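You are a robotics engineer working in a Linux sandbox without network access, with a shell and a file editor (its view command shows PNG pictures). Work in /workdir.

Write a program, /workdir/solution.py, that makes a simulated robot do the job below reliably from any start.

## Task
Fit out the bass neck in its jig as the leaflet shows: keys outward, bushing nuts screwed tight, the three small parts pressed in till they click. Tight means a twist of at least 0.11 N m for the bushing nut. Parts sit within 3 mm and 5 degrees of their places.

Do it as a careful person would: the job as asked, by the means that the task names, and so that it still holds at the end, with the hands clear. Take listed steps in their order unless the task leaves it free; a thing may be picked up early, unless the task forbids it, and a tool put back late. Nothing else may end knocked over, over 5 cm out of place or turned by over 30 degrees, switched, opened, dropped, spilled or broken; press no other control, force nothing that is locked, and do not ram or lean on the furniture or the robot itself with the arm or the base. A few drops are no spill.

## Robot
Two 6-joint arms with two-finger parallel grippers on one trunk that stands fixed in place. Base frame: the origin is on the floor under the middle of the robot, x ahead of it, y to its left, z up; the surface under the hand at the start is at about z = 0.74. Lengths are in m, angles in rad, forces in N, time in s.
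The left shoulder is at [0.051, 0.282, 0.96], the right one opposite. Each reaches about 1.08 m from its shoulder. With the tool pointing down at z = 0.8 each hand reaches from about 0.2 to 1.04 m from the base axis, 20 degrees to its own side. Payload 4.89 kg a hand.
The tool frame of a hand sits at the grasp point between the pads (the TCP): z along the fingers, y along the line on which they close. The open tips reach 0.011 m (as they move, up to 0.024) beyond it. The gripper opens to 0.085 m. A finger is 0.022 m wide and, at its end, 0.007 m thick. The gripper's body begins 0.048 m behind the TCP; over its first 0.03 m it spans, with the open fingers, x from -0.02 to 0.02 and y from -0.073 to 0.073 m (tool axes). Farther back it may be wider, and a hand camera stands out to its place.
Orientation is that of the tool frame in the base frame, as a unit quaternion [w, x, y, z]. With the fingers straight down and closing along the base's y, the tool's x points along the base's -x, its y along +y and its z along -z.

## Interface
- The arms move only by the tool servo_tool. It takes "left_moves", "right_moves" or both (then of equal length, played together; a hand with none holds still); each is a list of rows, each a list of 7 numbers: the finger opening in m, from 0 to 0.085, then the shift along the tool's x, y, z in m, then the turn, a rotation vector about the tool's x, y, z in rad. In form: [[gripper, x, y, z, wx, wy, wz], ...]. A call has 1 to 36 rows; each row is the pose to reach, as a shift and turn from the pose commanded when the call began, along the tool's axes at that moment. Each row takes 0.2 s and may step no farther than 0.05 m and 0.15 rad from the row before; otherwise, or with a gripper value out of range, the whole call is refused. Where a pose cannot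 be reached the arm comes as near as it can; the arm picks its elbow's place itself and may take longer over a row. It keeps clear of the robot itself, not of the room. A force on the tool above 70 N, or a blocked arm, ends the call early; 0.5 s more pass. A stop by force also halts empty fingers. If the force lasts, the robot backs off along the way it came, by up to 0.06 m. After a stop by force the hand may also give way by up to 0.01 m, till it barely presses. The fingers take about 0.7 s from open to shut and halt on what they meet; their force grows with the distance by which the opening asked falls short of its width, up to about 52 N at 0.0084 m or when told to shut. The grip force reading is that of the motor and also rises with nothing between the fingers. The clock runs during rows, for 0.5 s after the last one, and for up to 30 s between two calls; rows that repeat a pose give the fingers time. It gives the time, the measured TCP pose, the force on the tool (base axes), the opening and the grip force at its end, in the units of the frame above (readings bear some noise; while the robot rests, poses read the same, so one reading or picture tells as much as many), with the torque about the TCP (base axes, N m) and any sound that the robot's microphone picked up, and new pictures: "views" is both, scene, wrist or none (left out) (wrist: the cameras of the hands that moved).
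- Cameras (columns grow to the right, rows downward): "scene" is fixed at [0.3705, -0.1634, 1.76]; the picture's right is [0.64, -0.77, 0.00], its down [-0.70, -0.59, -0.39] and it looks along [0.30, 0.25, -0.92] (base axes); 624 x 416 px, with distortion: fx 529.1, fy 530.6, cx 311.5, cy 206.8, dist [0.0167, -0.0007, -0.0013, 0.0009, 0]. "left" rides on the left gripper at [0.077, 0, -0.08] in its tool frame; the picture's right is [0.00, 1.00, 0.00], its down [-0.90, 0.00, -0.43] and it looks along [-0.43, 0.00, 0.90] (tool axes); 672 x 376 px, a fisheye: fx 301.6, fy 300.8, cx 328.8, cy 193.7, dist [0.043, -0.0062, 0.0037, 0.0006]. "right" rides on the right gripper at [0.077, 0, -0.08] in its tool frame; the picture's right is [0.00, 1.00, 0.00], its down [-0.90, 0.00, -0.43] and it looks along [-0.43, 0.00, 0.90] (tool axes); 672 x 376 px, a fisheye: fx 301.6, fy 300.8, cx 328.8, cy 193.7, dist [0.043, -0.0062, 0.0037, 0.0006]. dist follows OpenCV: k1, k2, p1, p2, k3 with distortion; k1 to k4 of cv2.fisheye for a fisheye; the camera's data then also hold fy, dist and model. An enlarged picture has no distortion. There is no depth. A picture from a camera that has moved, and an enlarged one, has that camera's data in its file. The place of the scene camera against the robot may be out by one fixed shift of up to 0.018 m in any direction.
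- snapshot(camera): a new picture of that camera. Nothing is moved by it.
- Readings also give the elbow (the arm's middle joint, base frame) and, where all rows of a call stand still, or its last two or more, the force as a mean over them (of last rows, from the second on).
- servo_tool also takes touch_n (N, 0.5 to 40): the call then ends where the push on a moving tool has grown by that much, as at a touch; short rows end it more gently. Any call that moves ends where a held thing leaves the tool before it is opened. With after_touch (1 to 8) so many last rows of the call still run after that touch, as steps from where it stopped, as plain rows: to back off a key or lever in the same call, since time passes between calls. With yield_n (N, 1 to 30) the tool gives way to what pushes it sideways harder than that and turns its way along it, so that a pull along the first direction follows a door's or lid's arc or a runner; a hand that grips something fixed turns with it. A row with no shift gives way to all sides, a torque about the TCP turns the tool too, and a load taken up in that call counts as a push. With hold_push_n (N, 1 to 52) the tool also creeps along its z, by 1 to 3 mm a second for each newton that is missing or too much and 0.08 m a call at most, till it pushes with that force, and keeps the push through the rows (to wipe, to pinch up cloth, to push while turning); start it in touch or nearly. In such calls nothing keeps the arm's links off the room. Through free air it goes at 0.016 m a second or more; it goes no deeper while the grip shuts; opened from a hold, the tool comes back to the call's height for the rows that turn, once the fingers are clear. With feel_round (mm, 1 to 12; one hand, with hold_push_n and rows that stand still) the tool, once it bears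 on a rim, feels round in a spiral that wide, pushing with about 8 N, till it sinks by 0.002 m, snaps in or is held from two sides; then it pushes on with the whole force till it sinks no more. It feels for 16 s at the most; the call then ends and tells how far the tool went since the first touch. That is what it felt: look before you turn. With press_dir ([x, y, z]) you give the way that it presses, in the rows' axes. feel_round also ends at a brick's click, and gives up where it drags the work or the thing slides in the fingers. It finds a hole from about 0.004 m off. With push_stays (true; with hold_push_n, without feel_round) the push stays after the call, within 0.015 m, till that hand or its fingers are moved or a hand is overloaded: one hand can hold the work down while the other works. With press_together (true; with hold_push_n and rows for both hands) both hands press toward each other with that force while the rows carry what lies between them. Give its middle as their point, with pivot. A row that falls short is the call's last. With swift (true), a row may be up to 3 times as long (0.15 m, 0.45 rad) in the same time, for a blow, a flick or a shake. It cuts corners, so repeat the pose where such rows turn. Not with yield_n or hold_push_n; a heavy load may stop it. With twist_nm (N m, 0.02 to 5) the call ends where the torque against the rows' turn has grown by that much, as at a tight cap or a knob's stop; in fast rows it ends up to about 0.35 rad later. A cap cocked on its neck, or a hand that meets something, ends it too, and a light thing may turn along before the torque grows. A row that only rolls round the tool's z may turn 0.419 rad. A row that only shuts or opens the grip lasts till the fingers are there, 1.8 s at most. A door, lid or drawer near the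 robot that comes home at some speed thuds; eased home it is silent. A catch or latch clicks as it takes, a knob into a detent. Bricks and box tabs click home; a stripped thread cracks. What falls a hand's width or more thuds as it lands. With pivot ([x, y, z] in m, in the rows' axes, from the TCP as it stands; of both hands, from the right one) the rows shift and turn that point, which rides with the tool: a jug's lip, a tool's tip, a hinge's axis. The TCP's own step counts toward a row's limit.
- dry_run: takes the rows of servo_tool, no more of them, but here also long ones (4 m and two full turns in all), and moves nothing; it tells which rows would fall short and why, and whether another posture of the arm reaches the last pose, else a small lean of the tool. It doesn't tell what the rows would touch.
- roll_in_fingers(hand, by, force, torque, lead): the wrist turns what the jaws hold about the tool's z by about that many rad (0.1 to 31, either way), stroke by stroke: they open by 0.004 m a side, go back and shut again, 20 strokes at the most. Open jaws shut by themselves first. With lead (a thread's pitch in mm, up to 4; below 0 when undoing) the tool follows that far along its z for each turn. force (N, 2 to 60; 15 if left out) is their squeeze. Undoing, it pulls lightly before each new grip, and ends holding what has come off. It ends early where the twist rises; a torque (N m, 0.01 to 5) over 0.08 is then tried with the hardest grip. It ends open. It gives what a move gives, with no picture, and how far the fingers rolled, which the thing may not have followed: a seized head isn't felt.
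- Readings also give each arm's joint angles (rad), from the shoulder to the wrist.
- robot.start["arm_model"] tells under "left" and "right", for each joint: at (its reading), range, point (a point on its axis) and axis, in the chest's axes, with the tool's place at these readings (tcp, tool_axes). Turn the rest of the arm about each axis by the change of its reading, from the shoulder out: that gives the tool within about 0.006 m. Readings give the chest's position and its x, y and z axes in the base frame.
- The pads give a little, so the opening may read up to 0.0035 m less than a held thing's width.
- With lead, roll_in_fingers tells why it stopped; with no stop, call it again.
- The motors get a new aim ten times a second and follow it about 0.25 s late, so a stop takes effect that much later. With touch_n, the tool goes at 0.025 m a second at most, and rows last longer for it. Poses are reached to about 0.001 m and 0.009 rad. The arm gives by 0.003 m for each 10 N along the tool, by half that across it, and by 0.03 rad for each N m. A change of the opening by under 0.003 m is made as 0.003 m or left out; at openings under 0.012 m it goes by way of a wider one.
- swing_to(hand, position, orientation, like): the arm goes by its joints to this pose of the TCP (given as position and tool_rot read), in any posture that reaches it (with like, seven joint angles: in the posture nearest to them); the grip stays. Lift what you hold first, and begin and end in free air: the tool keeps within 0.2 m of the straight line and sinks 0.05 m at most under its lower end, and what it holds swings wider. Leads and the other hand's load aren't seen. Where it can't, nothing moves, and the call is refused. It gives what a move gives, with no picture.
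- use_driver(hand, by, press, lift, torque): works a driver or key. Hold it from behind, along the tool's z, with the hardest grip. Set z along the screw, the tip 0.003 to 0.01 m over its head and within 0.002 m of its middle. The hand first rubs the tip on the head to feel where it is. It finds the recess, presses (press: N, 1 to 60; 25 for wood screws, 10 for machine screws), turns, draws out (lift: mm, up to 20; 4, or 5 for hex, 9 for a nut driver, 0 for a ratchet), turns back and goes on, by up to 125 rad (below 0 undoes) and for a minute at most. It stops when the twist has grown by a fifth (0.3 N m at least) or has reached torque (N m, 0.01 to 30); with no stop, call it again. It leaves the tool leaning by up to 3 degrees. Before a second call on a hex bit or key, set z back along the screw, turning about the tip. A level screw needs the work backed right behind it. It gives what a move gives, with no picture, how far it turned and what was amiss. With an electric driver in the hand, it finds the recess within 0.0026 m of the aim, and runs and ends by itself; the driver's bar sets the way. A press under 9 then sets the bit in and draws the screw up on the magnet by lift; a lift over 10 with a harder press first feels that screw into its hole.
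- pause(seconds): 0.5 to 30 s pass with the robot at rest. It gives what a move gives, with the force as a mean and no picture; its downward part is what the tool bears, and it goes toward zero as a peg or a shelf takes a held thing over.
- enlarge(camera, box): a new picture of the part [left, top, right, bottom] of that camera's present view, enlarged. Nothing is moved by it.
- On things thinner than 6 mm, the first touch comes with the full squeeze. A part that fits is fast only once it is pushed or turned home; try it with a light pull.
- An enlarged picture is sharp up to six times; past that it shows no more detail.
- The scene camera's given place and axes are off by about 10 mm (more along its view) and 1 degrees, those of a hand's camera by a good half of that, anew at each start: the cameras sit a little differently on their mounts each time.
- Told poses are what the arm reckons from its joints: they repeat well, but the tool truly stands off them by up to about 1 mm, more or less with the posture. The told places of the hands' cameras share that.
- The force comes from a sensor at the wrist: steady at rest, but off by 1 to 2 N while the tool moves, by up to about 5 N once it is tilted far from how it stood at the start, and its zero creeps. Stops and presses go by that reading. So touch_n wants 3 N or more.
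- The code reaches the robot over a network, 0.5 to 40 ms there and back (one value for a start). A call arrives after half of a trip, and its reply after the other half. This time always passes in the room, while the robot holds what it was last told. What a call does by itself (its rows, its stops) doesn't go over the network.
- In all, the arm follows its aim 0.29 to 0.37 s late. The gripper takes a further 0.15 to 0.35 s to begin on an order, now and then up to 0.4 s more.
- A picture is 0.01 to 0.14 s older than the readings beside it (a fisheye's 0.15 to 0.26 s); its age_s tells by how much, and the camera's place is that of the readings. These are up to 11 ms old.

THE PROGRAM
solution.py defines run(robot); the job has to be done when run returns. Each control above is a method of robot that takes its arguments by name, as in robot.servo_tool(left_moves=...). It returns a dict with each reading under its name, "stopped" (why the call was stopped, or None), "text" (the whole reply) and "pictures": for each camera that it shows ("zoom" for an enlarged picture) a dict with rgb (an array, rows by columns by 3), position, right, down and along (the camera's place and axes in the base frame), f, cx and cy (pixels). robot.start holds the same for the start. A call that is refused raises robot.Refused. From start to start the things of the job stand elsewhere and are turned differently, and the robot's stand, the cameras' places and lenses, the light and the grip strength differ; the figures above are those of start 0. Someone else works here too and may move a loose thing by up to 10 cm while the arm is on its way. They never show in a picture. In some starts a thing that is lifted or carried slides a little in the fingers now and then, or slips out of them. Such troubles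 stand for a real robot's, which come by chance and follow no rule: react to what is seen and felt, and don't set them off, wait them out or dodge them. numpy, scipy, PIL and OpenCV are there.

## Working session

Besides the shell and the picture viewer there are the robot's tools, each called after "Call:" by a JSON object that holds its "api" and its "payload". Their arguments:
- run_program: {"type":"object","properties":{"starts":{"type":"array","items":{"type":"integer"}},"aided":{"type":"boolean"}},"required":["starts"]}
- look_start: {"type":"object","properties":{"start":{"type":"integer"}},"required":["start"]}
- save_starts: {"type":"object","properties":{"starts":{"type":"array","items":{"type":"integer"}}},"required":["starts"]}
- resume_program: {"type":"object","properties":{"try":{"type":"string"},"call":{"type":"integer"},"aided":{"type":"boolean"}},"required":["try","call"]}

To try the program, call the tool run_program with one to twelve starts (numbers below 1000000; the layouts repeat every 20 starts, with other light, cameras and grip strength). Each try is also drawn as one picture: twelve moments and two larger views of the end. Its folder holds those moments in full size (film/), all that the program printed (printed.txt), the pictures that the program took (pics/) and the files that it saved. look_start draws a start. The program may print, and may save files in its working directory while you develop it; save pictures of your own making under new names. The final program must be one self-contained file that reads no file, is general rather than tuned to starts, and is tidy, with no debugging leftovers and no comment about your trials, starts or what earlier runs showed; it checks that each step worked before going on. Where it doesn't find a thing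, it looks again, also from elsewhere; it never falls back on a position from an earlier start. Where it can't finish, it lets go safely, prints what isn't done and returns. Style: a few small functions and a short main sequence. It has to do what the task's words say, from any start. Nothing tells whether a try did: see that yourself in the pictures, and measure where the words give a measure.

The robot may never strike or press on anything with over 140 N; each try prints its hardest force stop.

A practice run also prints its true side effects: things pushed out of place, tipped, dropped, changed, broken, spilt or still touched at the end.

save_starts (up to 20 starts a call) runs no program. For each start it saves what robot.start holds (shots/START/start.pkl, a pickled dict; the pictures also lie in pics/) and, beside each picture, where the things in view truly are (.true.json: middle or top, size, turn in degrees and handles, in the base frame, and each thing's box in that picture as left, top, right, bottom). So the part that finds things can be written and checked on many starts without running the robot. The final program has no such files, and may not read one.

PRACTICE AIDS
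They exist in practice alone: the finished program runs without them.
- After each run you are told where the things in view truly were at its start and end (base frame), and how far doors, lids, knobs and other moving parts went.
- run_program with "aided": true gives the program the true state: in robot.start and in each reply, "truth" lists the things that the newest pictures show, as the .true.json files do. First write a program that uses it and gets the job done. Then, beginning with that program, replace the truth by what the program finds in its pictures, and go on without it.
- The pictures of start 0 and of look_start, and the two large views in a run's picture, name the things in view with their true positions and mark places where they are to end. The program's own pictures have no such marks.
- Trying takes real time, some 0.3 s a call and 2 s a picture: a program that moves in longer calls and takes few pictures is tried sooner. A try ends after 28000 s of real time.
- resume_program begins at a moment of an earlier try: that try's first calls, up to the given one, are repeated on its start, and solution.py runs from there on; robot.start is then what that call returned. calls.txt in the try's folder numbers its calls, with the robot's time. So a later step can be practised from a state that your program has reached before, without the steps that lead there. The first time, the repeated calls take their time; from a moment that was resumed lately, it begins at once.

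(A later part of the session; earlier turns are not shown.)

Call:
{"api": "run_program", "payload": {"starts": [157,181,183,190,195,198]}}

```text
start 157: the program ran to its end; ended at 2465 s after 1057 calls; force stops 0; side effects: none; picture: runs/049_start157/film.png
truly, at the start (base frame, m): bass neck middle [0.796, -0.231, 0.752], turned -91.0 degrees; machine head middle [0.864, 0.132, 0.766], turned -108.0 degrees; machine head middle [0.492, -0.132, 0.766], turned 77.0 degrees; machine head middle [0.569, -0.32, 0.766], turned -142.0 degrees; machine head middle [0.665, -0.37, 0.766], turned 119.0 degrees; bushing nut middle [0.526, 0.0, 0.748], turned 33.0 degrees; bushing nut middle [0.657, 0.305, 0.76], turned -111.0 degrees; bushing nut middle [0.656, -0.076, 0.76], turned 111.0 degrees; bushing nut middle [0.526, 0.243, 0.748], turned -166.0 degrees; string nut middle [0.711, -0.044, 0.743], turned -90.0 degrees; truss rod cover middle [0.44, 0.091, 0.744], turned 57.0 degrees; string retainer middle [0.496, -0.057, 0.749], turned 90.0 degrees; parts board middle [0.69, 0.275, 0.749], turned -87.0 degrees; sticker roll middle [0.505, -0.74, 0.814], turned -90.0 degrees; orange t-shirt middle [0.728, -0.676, 0.776], its own corners (two of the hem, then the upper outer ends) [[0.649, -0.68, 0.745], [0.721, -0.672, 0.745], [0.777, -0.774, 0.745], [0.673, -0.599, 0.745]], the middle of its top edge [0.812, -0.699, 0.749], 21% lying open; clothes brush middle [0.415, -0.725, 0.818], turned -82.0 degrees
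truly, at the end (base frame, m): bass neck middle [0.663, -0.088, 0.785], turned -90.0 degrees; machine head middle [0.71, 0.128, 0.784], turned -91.0 degrees; machine head middle [0.614, 0.129, 0.784], turned 88.0 degrees; machine head middle [0.71, 0.075, 0.785], turned -92.0 degrees; machine head middle [0.614, 0.077, 0.785], turned 88.0 degrees; bushing nut middle [0.687, 0.076, 0.789], turned 45.0 degrees; bushing nut middle [0.687, 0.128, 0.789], turned -105.0 degrees; bushing nut middle [0.637, 0.076, 0.789], turned 105.0 degrees; bushing nut middle [0.637, 0.128, 0.789], turned -162.0 degrees; string nut middle [0.663, -0.006, 0.796], turned 89.0 degrees; truss rod cover middle [0.663, 0.022, 0.786], turned -90.0 degrees; string retainer middle [0.663, 0.051, 0.789], turned 123.0 degrees; clothes brush middle [0.415, -0.725, 0.818], turned -82.0 degrees; sticker roll middle [0.505, -0.74, 0.814], turned -90.0 degrees; folded orange t-shirt middle [0.457, -0.727, 0.792], turned -90.0 degrees; folded orange t-shirt middle [0.47, -0.728, 0.771], turned -89.0 degrees
Trouble: the machine head is not where it was
The neck is fitted out.

start 181: the program ran to its end; ended at 2284 s after 959 calls; force stops 0; side effects: none; picture: runs/049_start181/film.png
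truly, at the start (base frame, m): bass neck middle [0.742, -0.241, 0.752], turned -85.0 degrees; machine head middle [0.763, 0.128, 0.766], turned 165.0 degrees; machine head middle [0.475, -0.116, 0.766], turned -92.0 degrees; machine head middle [0.553, -0.455, 0.766], turned -148.0 degrees; machine head middle [0.374, -0.211, 0.766], turned 12.0 degrees; bushing nut middle [0.543, -0.026, 0.748], turned -145.0 degrees; bushing nut middle [0.631, 0.267, 0.76], turned 134.0 degrees; bushing nut middle [0.512, 0.313, 0.748], turned 36.0 degrees; bushing nut middle [0.463, 0.306, 0.748], turned -179.0 degrees; string nut middle [0.824, 0.215, 0.743], turned -65.0 degrees; truss rod cover middle [0.751, 0.208, 0.744], turned -14.0 degrees; string retainer middle [0.362, 0.329, 0.749], turned 64.0 degrees; parts board middle [0.595, 0.245, 0.749], turned -90.0 degrees; bass neck leaflet middle [0.924, -0.038, 0.879], turned -87.0 degrees
truly, at the end (base frame, m): bass neck middle [0.613, -0.088, 0.785], turned -90.0 degrees; machine head middle [0.66, 0.127, 0.784], turned -93.0 degrees; machine head middle [0.564, 0.129, 0.784], turned 88.0 degrees; machine head middle [0.564, 0.077, 0.785], turned 88.0 degrees; machine head middle [0.66, 0.075, 0.785], turned -92.0 degrees; bushing nut middle [0.587, 0.128, 0.789], turned 166.0 degrees; bushing nut middle [0.637, 0.128, 0.789], turned 105.0 degrees; bushing nut middle [0.637, 0.076, 0.789], turned -76.0 degrees; bushing nut middle [0.587, 0.076, 0.789], turned 45.0 degrees; string nut middle [0.612, -0.007, 0.796], turned -90.0 degrees; truss rod cover middle [0.612, 0.021, 0.786], turned -90.0 degrees; string retainer middle [0.612, 0.05, 0.789], turned -29.0 degrees; clothes brush middle [0.365, -0.725, 0.818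], turned -82.0 degrees; sticker roll middle [0.455, -0.74, 0.814], turned -90.0 degrees; folded orange t-shirt middle [0.407, -0.727, 0.792], turned -90.0 degrees; folded orange t-shirt middle [0.42, -0.728, 0.771], turned -89.0 degrees
The neck is fitted out.

start 183: the program ran to its end; ended at 2374 s after 1003 calls; force stops 0; side effects: none; picture: runs/049_start183/film.png
truly, at the start (base frame, m): bass neck middle [0.692, -0.247, 0.752], turned -91.0 degrees; machine head middle [0.437, -0.227, 0.766], turned 109.0 degrees; machine head middle [0.498, -0.042, 0.766], turned 15.0 degrees; machine head middle [0.342, -0.303, 0.766], turned 36.0 degrees; machine head middle [0.448, -0.135, 0.766], turned 50.0 degrees; bushing nut middle [0.667, 0.138, 0.748], turned -4.0 degrees; bushing nut middle [0.571, 0.211, 0.76], turned -52.0 degrees; bushing nut middle [0.578, -0.103, 0.76], turned -61.0 degrees; bushing nut middle [0.413, 0.028, 0.748], turned -152.0 degrees; string nut middle [0.345, 0.099, 0.743], turned 102.0 degrees; truss rod cover middle [0.428, 0.119, 0.744], turned 54.0 degrees; string retainer middle [0.379, -0.114, 0.749], turned -111.0 degrees; parts board middle [0.622, 0.246, 0.749], turned -103.0 degrees; bass neck leaflet middle [0.88, -0.117, 0.879], turned -86.0 degrees; bass body middle [0.586, 0.527, 0.767], turned -90.0 degrees; orange t-shirt middle [0.628, -0.676, 0.776], its own corners (two of the hem, then the upper outer ends) [[0.549, -0.68, 0.745], [0.621, -0.672, 0.745], [0.677, -0.774, 0.745], [0.573, -0.599, 0.745]], the middle of its top edge [0.712, -0.699, 0.749], 21% lying open
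truly, at the end (base frame, m): bass neck middle [0.563, -0.088, 0.785], turned -90.0 degrees; machine head middle [0.61, 0.075, 0.785], turned -93.0 degrees; machine head middle [0.61, 0.127, 0.784], turned -92.0 degrees; machine head middle [0.514, 0.076, 0.785], turned 88.0 degrees; machine head middle [0.514, 0.129, 0.784], turned 88.0 degrees; bushing nut middle [0.587, 0.076, 0.789], turned -14.0 degrees; bushing nut middle [0.587, 0.128, 0.789], turned -70.0 degrees; bushing nut middle [0.537, 0.076, 0.789], turned -75.0 degrees; bushing nut middle [0.537, 0.128, 0.789], turned -136.0 degrees; string nut middle [0.562, -0.007, 0.796], turned 90.0 degrees; truss rod cover middle [0.562, 0.021, 0.786], turned -90.0 degrees; string retainer middle [0.562, 0.05, 0.789], turned -106.0 degrees; sticker roll middle [0.405, -0.74, 0.814], turned -90.0 degrees; clothes brush middle [0.315, -0.725, 0.818], turned -82.0 degrees; folded orange t-shirt middle [0.357, -0.727, 0.792], turned -90.0 degrees; folded orange t-shirt middle [0.37, -0.728, 0.771], turned -89.0 degrees
The neck is fitted out.

start 190: the program ran to its end; ended at 2290 s after 1040 calls; force stops 0; side effects: none; picture: runs/049_start190/film.png
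truly, at the start (base frame, m): bass neck middle [0.748, -0.2, 0.752], turned -93.0 degrees; machine head middle [0.51, -0.046, 0.766], turned 151.0 degrees; machine head middle [0.504, -0.214, 0.766], turned -148.0 degrees; machine head middle [0.386, -0.262, 0.766], turned -110.0 degrees; machine head middle [0.489, -0.463, 0.766], turned -44.0 degrees; bushing nut middle [0.447, 0.132, 0.748], turned 103.0 degrees; bushing nut middle [0.782, 0.102, 0.748], turned 158.0 degrees; bushing nut middle [0.611, 0.155, 0.76], turned -20.0 degrees; bushing nut middle [0.736, 0.242, 0.748], turned 6.0 degrees; string nut middle [0.449, 0.044, 0.743], turned -5.0 degrees; truss rod cover middle [0.334, 0.203, 0.744], turned 166.0 degrees; string retainer middle [0.349, 0.121, 0.749], turned 126.0 degrees; parts board middle [0.588, 0.204, 0.749], turned -89.0 degrees; bass neck leaflet middle [0.926, -0.204, 0.879], turned -95.0 degrees; bass body middle [0.636, 0.478, 0.767], turned -90.0 degrees
truly, at the end (base frame, m): bass neck middle [0.613, -0.138, 0.785], turned -90.0 degrees; machine head middle [0.66, 0.077, 0.784], turned -93.0 degrees; machine head middle [0.564, 0.079, 0.784], turned 88.0 degrees; machine head middle [0.66, 0.025, 0.785], turned -93.0 degrees; machine head middle [0.564, 0.027, 0.785], turned 88.0 degrees; bushing nut middle [0.587, 0.078, 0.789], turned 109.0 degrees; bushing nut middle [0.637, 0.026, 0.789], turned 106.0 degrees; bushing nut middle [0.637, 0.078, 0.789], turned -73.0 degrees; bushing nut middle [0.587, 0.026, 0.789], turned -74.0 degrees; string nut middle [0.612, -0.056, 0.796], turned 90.0 degrees; truss rod cover middle [0.612, -0.028, 0.786], turned -90.0 degrees; string retainer middle [0.612, 0.0, 0.789], turned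 166.0 degrees; clothes brush middle [0.365, -0.775, 0.818], turned -82.0 degrees; sticker roll middle [0.455, -0.79, 0.814], turned -90.0 degrees; folded orange t-shirt middle [0.407, -0.777, 0.792], turned -90.0 degrees; folded orange t-shirt middle [0.42, -0.778, 0.771], turned -89.0 degrees
Trouble: the string nut has slipped out
The neck is fitted out.

start 195: the program ran to its end; ended at 2334 s after 1002 calls; force stops 0; side effects: none; picture: runs/049_start195/film.png
truly, at the start (base frame, m): bass neck middle [0.76, -0.342, 0.752], turned -86.0 degrees; machine head middle [0.41, -0.209, 0.766], turned 93.0 degrees; machine head middle [0.54, -0.308, 0.766], turned -152.0 degrees; machine head middle [0.456, -0.435, 0.766], turned 70.0 degrees; machine head middle [0.441, -0.127, 0.766], turned -6.0 degrees; bushing nut middle [0.71, 0.11, 0.75], turned -176.0 degrees; bushing nut middle [0.428, -0.044, 0.748], turned -49.0 degrees; bushing nut middle [0.61, -0.152, 0.76], turned -172.0 degrees; bushing nut middle [0.623, 0.22, 0.748], turned 33.0 degrees; string nut middle [0.47, 0.046, 0.743], turned 87.0 degrees; truss rod cover middle [0.311, -0.138, 0.744], turned 13.0 degrees; string retainer middle [0.461, 0.085, 0.749], turned -132.0 degrees; parts board middle [0.595, 0.145, 0.749], turned -90.0 degrees; clothes brush middle [0.365, -0.825, 0.818], turned -82.0 degrees; folded orange t-shirt middle [0.407, -0.827, 0.792], turned -90.0 degrees; sticker roll middle [0.455, -0.84, 0.814], turned -90.0 degrees
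truly, at the end (base frame, m): bass neck middle [0.613, -0.188, 0.785], turned -90.0 degrees; machine head middle [0.564, 0.029, 0.784], turned 88.0 degrees; machine head middle [0.66, -0.025, 0.785], turned -92.0 degrees; machine head middle [0.564, -0.023, 0.785], turned 87.0 degrees; machine head middle [0.66, 0.027, 0.784], turned -92.0 degrees; bushing nut middle [0.587, -0.024, 0.789], turned 165.0 degrees; bushing nut middle [0.587, 0.028, 0.789], turned -74.0 degrees; bushing nut middle [0.637, -0.024, 0.789], turned -134.0 degrees; bushing nut middle [0.637, 0.028, 0.789], turned -75.0 degrees; string nut middle [0.612, -0.107, 0.796], turned 90.0 degrees; truss rod cover middle [0.612, -0.078, 0.786], turned -90.0 degrees; string retainer middle [0.612, -0.05, 0.789], turned -105.0 degrees; clothes brush middle [0.365, -0.825, 0.818], turned -82.0 degrees; sticker roll middle [0.455, -0.84, 0.814], turned -90.0 degrees; folded orange t-shirt middle [0.407, -0.827, 0.792], turned -90.0 degrees; scrap tray middle [0.57, 0.705, 0.752], turned -90.0 degrees
The neck is fitted out.

start 198: the program ran to its end; ended at 2387 s after 954 calls; force stops 0; side effects: none; picture: runs/049_start198/film.png
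truly, at the start (base frame, m): bass neck middle [0.651, -0.249, 0.752], turned 87.0 degrees; machine head middle [0.407, 0.026, 0.766], turned 170.0 degrees; machine head middle [0.417, -0.066, 0.766], turned -49.0 degrees; machine head middle [0.405, -0.432, 0.766], turned 101.0 degrees; machine head middle [0.313, -0.136, 0.766], turned -19.0 degrees; bushing nut middle [0.703, 0.211, 0.748], turned 98.0 degrees; bushing nut middle [0.677, 0.159, 0.748], turned 84.0 degrees; bushing nut middle [0.673, 0.273, 0.748], turned -89.0 degrees; bushing nut middle [0.425, 0.227, 0.748], turned -60.0 degrees; string nut middle [0.506, 0.002, 0.745], turned 172.0 degrees; truss rod cover middle [0.747, 0.091, 0.744], turned -79.0 degrees; string retainer middle [0.37, 0.261, 0.749], turned -122.0 degrees; parts board middle [0.545, 0.245, 0.749], turned -90.0 degrees; orange t-shirt middle [0.628, -0.676, 0.776], its own corners (two of the hem, then the upper outer ends) [[0.549, -0.68, 0.745], [0.621, -0.672, 0.745], [0.677, -0.774, 0.745], [0.573, -0.599, 0.745]], the middle of its top edge [0.712, -0.699, 0.749], 21% lying open; white tub middle [0.625, -0.685, 0.775], turned -90.0 degrees; sticker roll middle [0.405, -0.74, 0.814], turned -90.0 degrees
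truly, at the end (base frame, m): bass neck middle [0.563, -0.088, 0.785], turned -90.0 degrees; machine head middle [0.61, 0.127, 0.784], turned -93.0 degrees; machine head middle [0.514, 0.129, 0.784], turned 87.0 degrees; machine head middle [0.514, 0.077, 0.785], turned 87.0 degrees; machine head middle [0.61, 0.075, 0.785], turned -92.0 degrees; bushing nut middle [0.587, 0.076, 0.789], turned 44.0 degrees; bushing nut middle [0.587, 0.128, 0.789], turned 46.0 degrees; bushing nut middle [0.537, 0.076, 0.789], turned 164.0 degrees; bushing nut middle [0.537, 0.128, 0.789], turned -77.0 degrees; string nut middle [0.563, -0.007, 0.796], turned -91.0 degrees; truss rod cover middle [0.563, 0.021, 0.786], turned -90.0 degrees; string retainer middle [0.563, 0.05, 0.789], turned -119.0 degrees; sticker roll middle [0.405, -0.74, 0.814], turned -90.0 degrees; clothes brush middle [0.315, -0.725, 0.818], turned -82.0 degrees; folded orange t-shirt middle [0.357, -0.727, 0.792], turned -90.0 degrees; folded orange t-shirt middle [0.37, -0.728, 0.771], turned -89.0 degrees
Trouble: the machine head is not where it was
The neck is fitted out.
```

```bash
cd /workdir && cmp solution.py tmp/final_v4.py && echo same && rm -rf tmp/src_v12 && cp -r src tmp/src_v12; grep -n 'log(\|snap(\|checkpoint\|#D\|open(' solution.py; awk 'length>120' solution.py | wc -l
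```

```text
same
0
```

Call:
{"api": "run_program", "payload": {"starts": [180,185,192,194,199]}}

```text
start 180: the program ran to its end; ended at 2329 s after 961 calls; force stops 0; side effects: none; picture: runs/050_start180/film.png
truly, at the start (base frame, m): bass neck middle [0.852, -0.143, 0.752], turned -92.0 degrees; machine head middle [0.557, 0.3, 0.766], turned 11.0 degrees; machine head middle [0.527, 0.038, 0.766], turned 172.0 degrees; machine head middle [0.733, -0.308, 0.766], turned 85.0 degrees; machine head middle [0.612, -0.299, 0.766], turned 46.0 degrees; bushing nut middle [0.58, 0.039, 0.748], turned -167.0 degrees; bushing nut middle [0.645, 0.37, 0.748], turned -40.0 degrees; bushing nut middle [0.844, 0.142, 0.748], turned -134.0 degrees; bushing nut middle [0.571, -0.04, 0.748], turned -160.0 degrees; string nut middle [0.861, 0.208, 0.743], turned -142.0 degrees; truss rod cover middle [0.497, 0.157, 0.744], turned -152.0 degrees; string retainer middle [0.617, 0.079, 0.749], turned -111.0 degrees; parts board middle [0.754, 0.321, 0.749], turned -90.0 degrees
truly, at the end (base frame, m): bass neck middle [0.713, -0.038, 0.785], turned -90.0 degrees; machine head middle [0.76, 0.177, 0.784], turned -92.0 degrees; machine head middle [0.664, 0.179, 0.784], turned 88.0 degrees; machine head middle [0.76, 0.125, 0.785], turned -92.0 degrees; machine head middle [0.664, 0.127, 0.785], turned 88.0 degrees; bushing nut middle [0.737, 0.126, 0.789], turned -162.0 degrees; bushing nut middle [0.687, 0.178, 0.789], turned -43.0 degrees; bushing nut middle [0.737, 0.178, 0.789], turned -164.0 degrees; bushing nut middle [0.687, 0.126, 0.789], turned -164.0 degrees; string nut middle [0.712, 0.043, 0.796], turned -90.0 degrees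; truss rod cover middle [0.712, 0.071, 0.786], turned -89.0 degrees; string retainer middle [0.712, 0.1, 0.789], turned 162.0 degrees; clothes brush middle [0.465, -0.675, 0.818], turned -82.0 degrees; folded orange t-shirt middle [0.507, -0.677, 0.792], turned -90.0 degrees; sticker roll middle [0.555, -0.69, 0.814], turned -90.0 degrees; folded orange t-shirt middle [0.52, -0.678, 0.771], turned -89.0 degrees
The neck is fitted out.

start 185: the program ran to its end; ended at 2457 s after 1086 calls; force stops 0; side effects: none; picture: runs/050_start185/film.png
truly, at the start (base frame, m): bass neck middle [0.684, -0.231, 0.752], turned -94.0 degrees; machine head middle [0.382, -0.097, 0.766], turned -55.0 degrees; machine head middle [0.348, -0.331, 0.766], turned 10.0 degrees; machine head middle [0.362, -0.191, 0.766], turned 147.0 degrees; machine head middle [0.478, -0.421, 0.766], turned 103.0 degrees; bushing nut middle [0.401, 0.245, 0.748], turned 8.0 degrees; bushing nut middle [0.57, -0.014, 0.76], turned 109.0 degrees; bushing nut middle [0.395, 0.305, 0.748], turned 28.0 degrees; bushing nut middle [0.563, -0.068, 0.76], turned 129.0 degrees; string nut middle [0.752, 0.243, 0.743], turned 106.0 degrees; truss rod cover middle [0.718, 0.142, 0.744], turned -106.0 degrees; string retainer middle [0.403, 0.069, 0.749], turned 49.0 degrees; parts board middle [0.526, 0.254, 0.749], turned -86.0 degrees; bass neck leaflet middle [0.857, -0.052, 0.879], turned -89.0 degrees
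truly, at the end (base frame, m): bass neck middle [0.563, -0.088, 0.785], turned -90.0 degrees; machine head middle [0.61, 0.127, 0.784], turned -92.0 degrees; machine head middle [0.61, 0.075, 0.785], turned -92.0 degrees; machine head middle [0.514, 0.129, 0.784], turned 88.0 degrees; machine head middle [0.514, 0.077, 0.785], turned 88.0 degrees; bushing nut middle [0.537, 0.128, 0.789], turned 166.0 degrees; bushing nut middle [0.587, 0.128, 0.789], turned 107.0 degrees; bushing nut middle [0.537, 0.076, 0.789], turned 48.0 degrees; bushing nut middle [0.587, 0.076, 0.789], turned 103.0 degrees; string nut middle [0.563, -0.007, 0.796], turned -90.0 degrees; truss rod cover middle [0.563, 0.022, 0.786], turned -90.0 degrees; string retainer middle [0.563, 0.05, 0.789], turned 78.0 degrees; sticker roll middle [0.405, -0.74, 0.814], turned -90.0 degrees; clothes brush middle [0.315, -0.725, 0.818], turned -82.0 degrees; folded orange t-shirt middle [0.357, -0.727, 0.792], turned -90.0 degrees; folded orange t-shirt middle [0.37, -0.728, 0.771], turned -89.0 degrees
Trouble: the bushing nut is not in the hand
The neck is fitted out.

start 192: the program ran to its end; ended at 2502 s after 1057 calls; force stops 0; side effects: none; picture: runs/050_start192/film.png
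truly, at the start (base frame, m): bass neck middle [0.8, -0.173, 0.752], turned -85.0 degrees; machine head middle [0.397, 0.278, 0.766], turned 99.0 degrees; machine head middle [0.421, -0.175, 0.766], turned -144.0 degrees; machine head middle [0.593, -0.088, 0.766], turned -16.0 degrees; machine head middle [0.515, 0.016, 0.766], turned -27.0 degrees; bushing nut middle [0.599, 0.231, 0.748], turned -16.0 degrees; bushing nut middle [0.494, 0.209, 0.748], turned -48.0 degrees; bushing nut middle [0.661, -0.071, 0.76], turned -174.0 degrees; bushing nut middle [0.808, 0.127, 0.748], turned -6.0 degrees; string nut middle [0.409, 0.328, 0.743], turned 80.0 degrees; truss rod cover middle [0.87, 0.162, 0.744], turned -61.0 degrees; string retainer middle [0.861, 0.294, 0.749], turned -107.0 degrees; parts board middle [0.632, 0.313, 0.749], turned -95.0 degrees; bass body middle [0.686, 0.577, 0.767], turned -90.0 degrees
truly, at the end (base frame, m): bass neck middle [0.663, -0.039, 0.785], turned -90.0 degrees; machine head middle [0.614, 0.179, 0.784], turned 88.0 degrees; machine head middle [0.614, 0.127, 0.785], turned 88.0 degrees; machine head middle [0.71, 0.125, 0.785], turned -93.0 degrees; machine head middle [0.71, 0.177, 0.784], turned -92.0 degrees; bushing nut middle [0.687, 0.126, 0.789], turned 76.0 degrees; bushing nut middle [0.637, 0.178, 0.789], turned -43.0 degrees; bushing nut middle [0.637, 0.126, 0.789], turned -162.0 degrees; bushing nut middle [0.687, 0.178, 0.789], turned 16.0 degrees; string nut middle [0.662, 0.043, 0.796], turned -90.0 degrees; truss rod cover middle [0.662, 0.071, 0.786], turned -90.0 degrees; string retainer middle [0.662, 0.1, 0.789], turned -137.0 degrees; clothes brush middle [0.415, -0.675, 0.818], turned -82.0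 degrees; sticker roll middle [0.505, -0.69, 0.814], turned -90.0 degrees; folded orange t-shirt middle [0.457, -0.677, 0.792], turned -90.0 degrees; folded orange t-shirt middle [0.461, -0.675, 0.75], turned -91.0 degrees
The neck is fitted out.

start 194: the program ran to its end; ended at 2541 s after 1087 calls; force stops 0; side effects: none; picture: runs/050_start194/film.png
truly, at the start (base frame, m): bass neck middle [0.79, -0.339, 0.752], turned -97.0 degrees; machine head middle [0.399, 0.04, 0.766], turned 52.0 degrees; machine head middle [0.571, -0.373, 0.766], turned 123.0 degrees; machine head middle [0.439, -0.405, 0.766], turned 55.0 degrees; machine head middle [0.594, -0.511, 0.766], turned 118.0 degrees; bushing nut middle [0.771, 0.031, 0.748], turned 18.0 degrees; bushing nut middle [0.521, 0.108, 0.75], turned 134.0 degrees; bushing nut middle [0.656, -0.177, 0.76], turned 23.0 degrees; bushing nut middle [0.506, -0.082, 0.748], turned -144.0 degrees; string nut middle [0.697, 0.183, 0.755], turned 105.0 degrees; truss rod cover middle [0.869, 0.029, 0.744], turned 135.0 degrees; string retainer middle [0.45, -0.123, 0.749], turned -156.0 degrees; parts board middle [0.634, 0.137, 0.749], turned -91.0 degrees; bass body middle [0.686, 0.427, 0.767], turned -90.0 degrees
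truly, at the end (base frame, m): bass neck middle [0.662, -0.189, 0.785], turned -90.0 degrees; machine head middle [0.71, 0.027, 0.784], turned -92.0 degrees; machine head middle [0.614, 0.028, 0.784], turned 88.0 degrees; machine head middle [0.71, -0.025, 0.785], turned -93.0 degrees; machine head middle [0.614, -0.024, 0.785], turned 88.0 degrees; bushing nut middle [0.687, 0.028, 0.789], turned -11.0 degrees; bushing nut middle [0.637, -0.024, 0.789], turned -75.0 degrees; bushing nut middle [0.687, -0.024, 0.789], turned -14.0 degrees; bushing nut middle [0.637, 0.028, 0.789], turned -132.0 degrees; string nut middle [0.662, -0.107, 0.796], turned 90.0 degrees; truss rod cover middle [0.662, -0.079, 0.786], turned -89.0 degrees; string retainer middle [0.662, -0.051, 0.789], turned -148.0 degrees; clothes brush middle [0.415, -0.825, 0.818], turned -82.0 degrees; folded orange t-shirt middle [0.457, -0.827, 0.792], turned -90.0 degrees; sticker roll middle [0.505, -0.84, 0.814], turned -90.0 degrees; folded orange t-shirt middle [0.47, -0.828, 0.771], turned -89.0 degrees
The neck is fitted out.

start 199: the program ran to its end; ended at 2493 s after 981 calls; force stops 0; side effects: none; picture: runs/050_start199/film.png
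truly, at the start (base frame, m): bass neck middle [0.693, -0.236, 0.752], turned -91.0 degrees; machine head middle [0.422, -0.105, 0.766], turned -173.0 degrees; machine head middle [0.392, -0.011, 0.766], turned 177.0 degrees; machine head middle [0.392, -0.254, 0.766], turned 57.0 degrees; machine head middle [0.483, -0.341, 0.766], turned 79.0 degrees; bushing nut middle [0.397, 0.165, 0.748], turned -89.0 degrees; bushing nut middle [0.691, 0.214, 0.748], turned 100.0 degrees; bushing nut middle [0.612, 0.005, 0.75], turned 134.0 degrees; bushing nut middle [0.739, 0.073, 0.748], turned -141.0 degrees; string nut middle [0.636, 0.301, 0.754], turned 4.0 degrees; truss rod cover middle [0.546, -0.018, 0.756], turned -87.0 degrees; string retainer middle [0.324, 0.141, 0.749], turned 38.0 degrees; parts board middle [0.544, 0.248, 0.749], turned -86.0 degrees; bass neck leaflet middle [0.887, -0.124, 0.879], turned -92.0 degrees; orange t-shirt middle [0.628, -0.676, 0.776], its own corners (two of the hem, then the upper outer ends) [[0.549, -0.68, 0.745], [0.621, -0.672, 0.745], [0.677, -0.774, 0.745], [0.573, -0.599, 0.745]], the middle of its top edge [0.712, -0.699, 0.749], 21% lying open; white tub middle [0.625, -0.685, 0.775], turned -90.0 degrees
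truly, at the end (base frame, m): bass neck middle [0.563, -0.088, 0.785], turned -90.0 degrees; machine head middle [0.514, 0.129, 0.784], turned 87.0 degrees; machine head middle [0.61, 0.127, 0.784], turned -92.0 degrees; machine head middle [0.61, 0.075, 0.785], turned -93.0 degrees; machine head middle [0.514, 0.077, 0.785], turned 87.0 degrees; bushing nut middle [0.537, 0.128, 0.789], turned -135.0 degrees; bushing nut middle [0.587, 0.128, 0.789], turned 45.0 degrees; bushing nut middle [0.537, 0.076, 0.789], turned 103.0 degrees; bushing nut middle [0.587, 0.076, 0.789], turned 165.0 degrees; string nut middle [0.563, -0.007, 0.796], turned -90.0 degrees; truss rod cover middle [0.563, 0.022, 0.786], turned -91.0 degrees; string retainer middle [0.563, 0.05, 0.789], turned 76.0 degrees; sticker roll middle [0.405, -0.74, 0.814], turned -90.0 degrees; clothes brush middle [0.315, -0.725, 0.818], turned -82.0 degrees; folded orange t-shirt middle [0.357, -0.727, 0.792], turned -90.0 degrees; folded orange t-shirt middle [0.37, -0.728, 0.771], turned -89.0 degrees
The neck is fitted out.
```

```bash
cd /workdir && cmp solution.py tmp/final_v4.py && echo same
```

```text
same
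```

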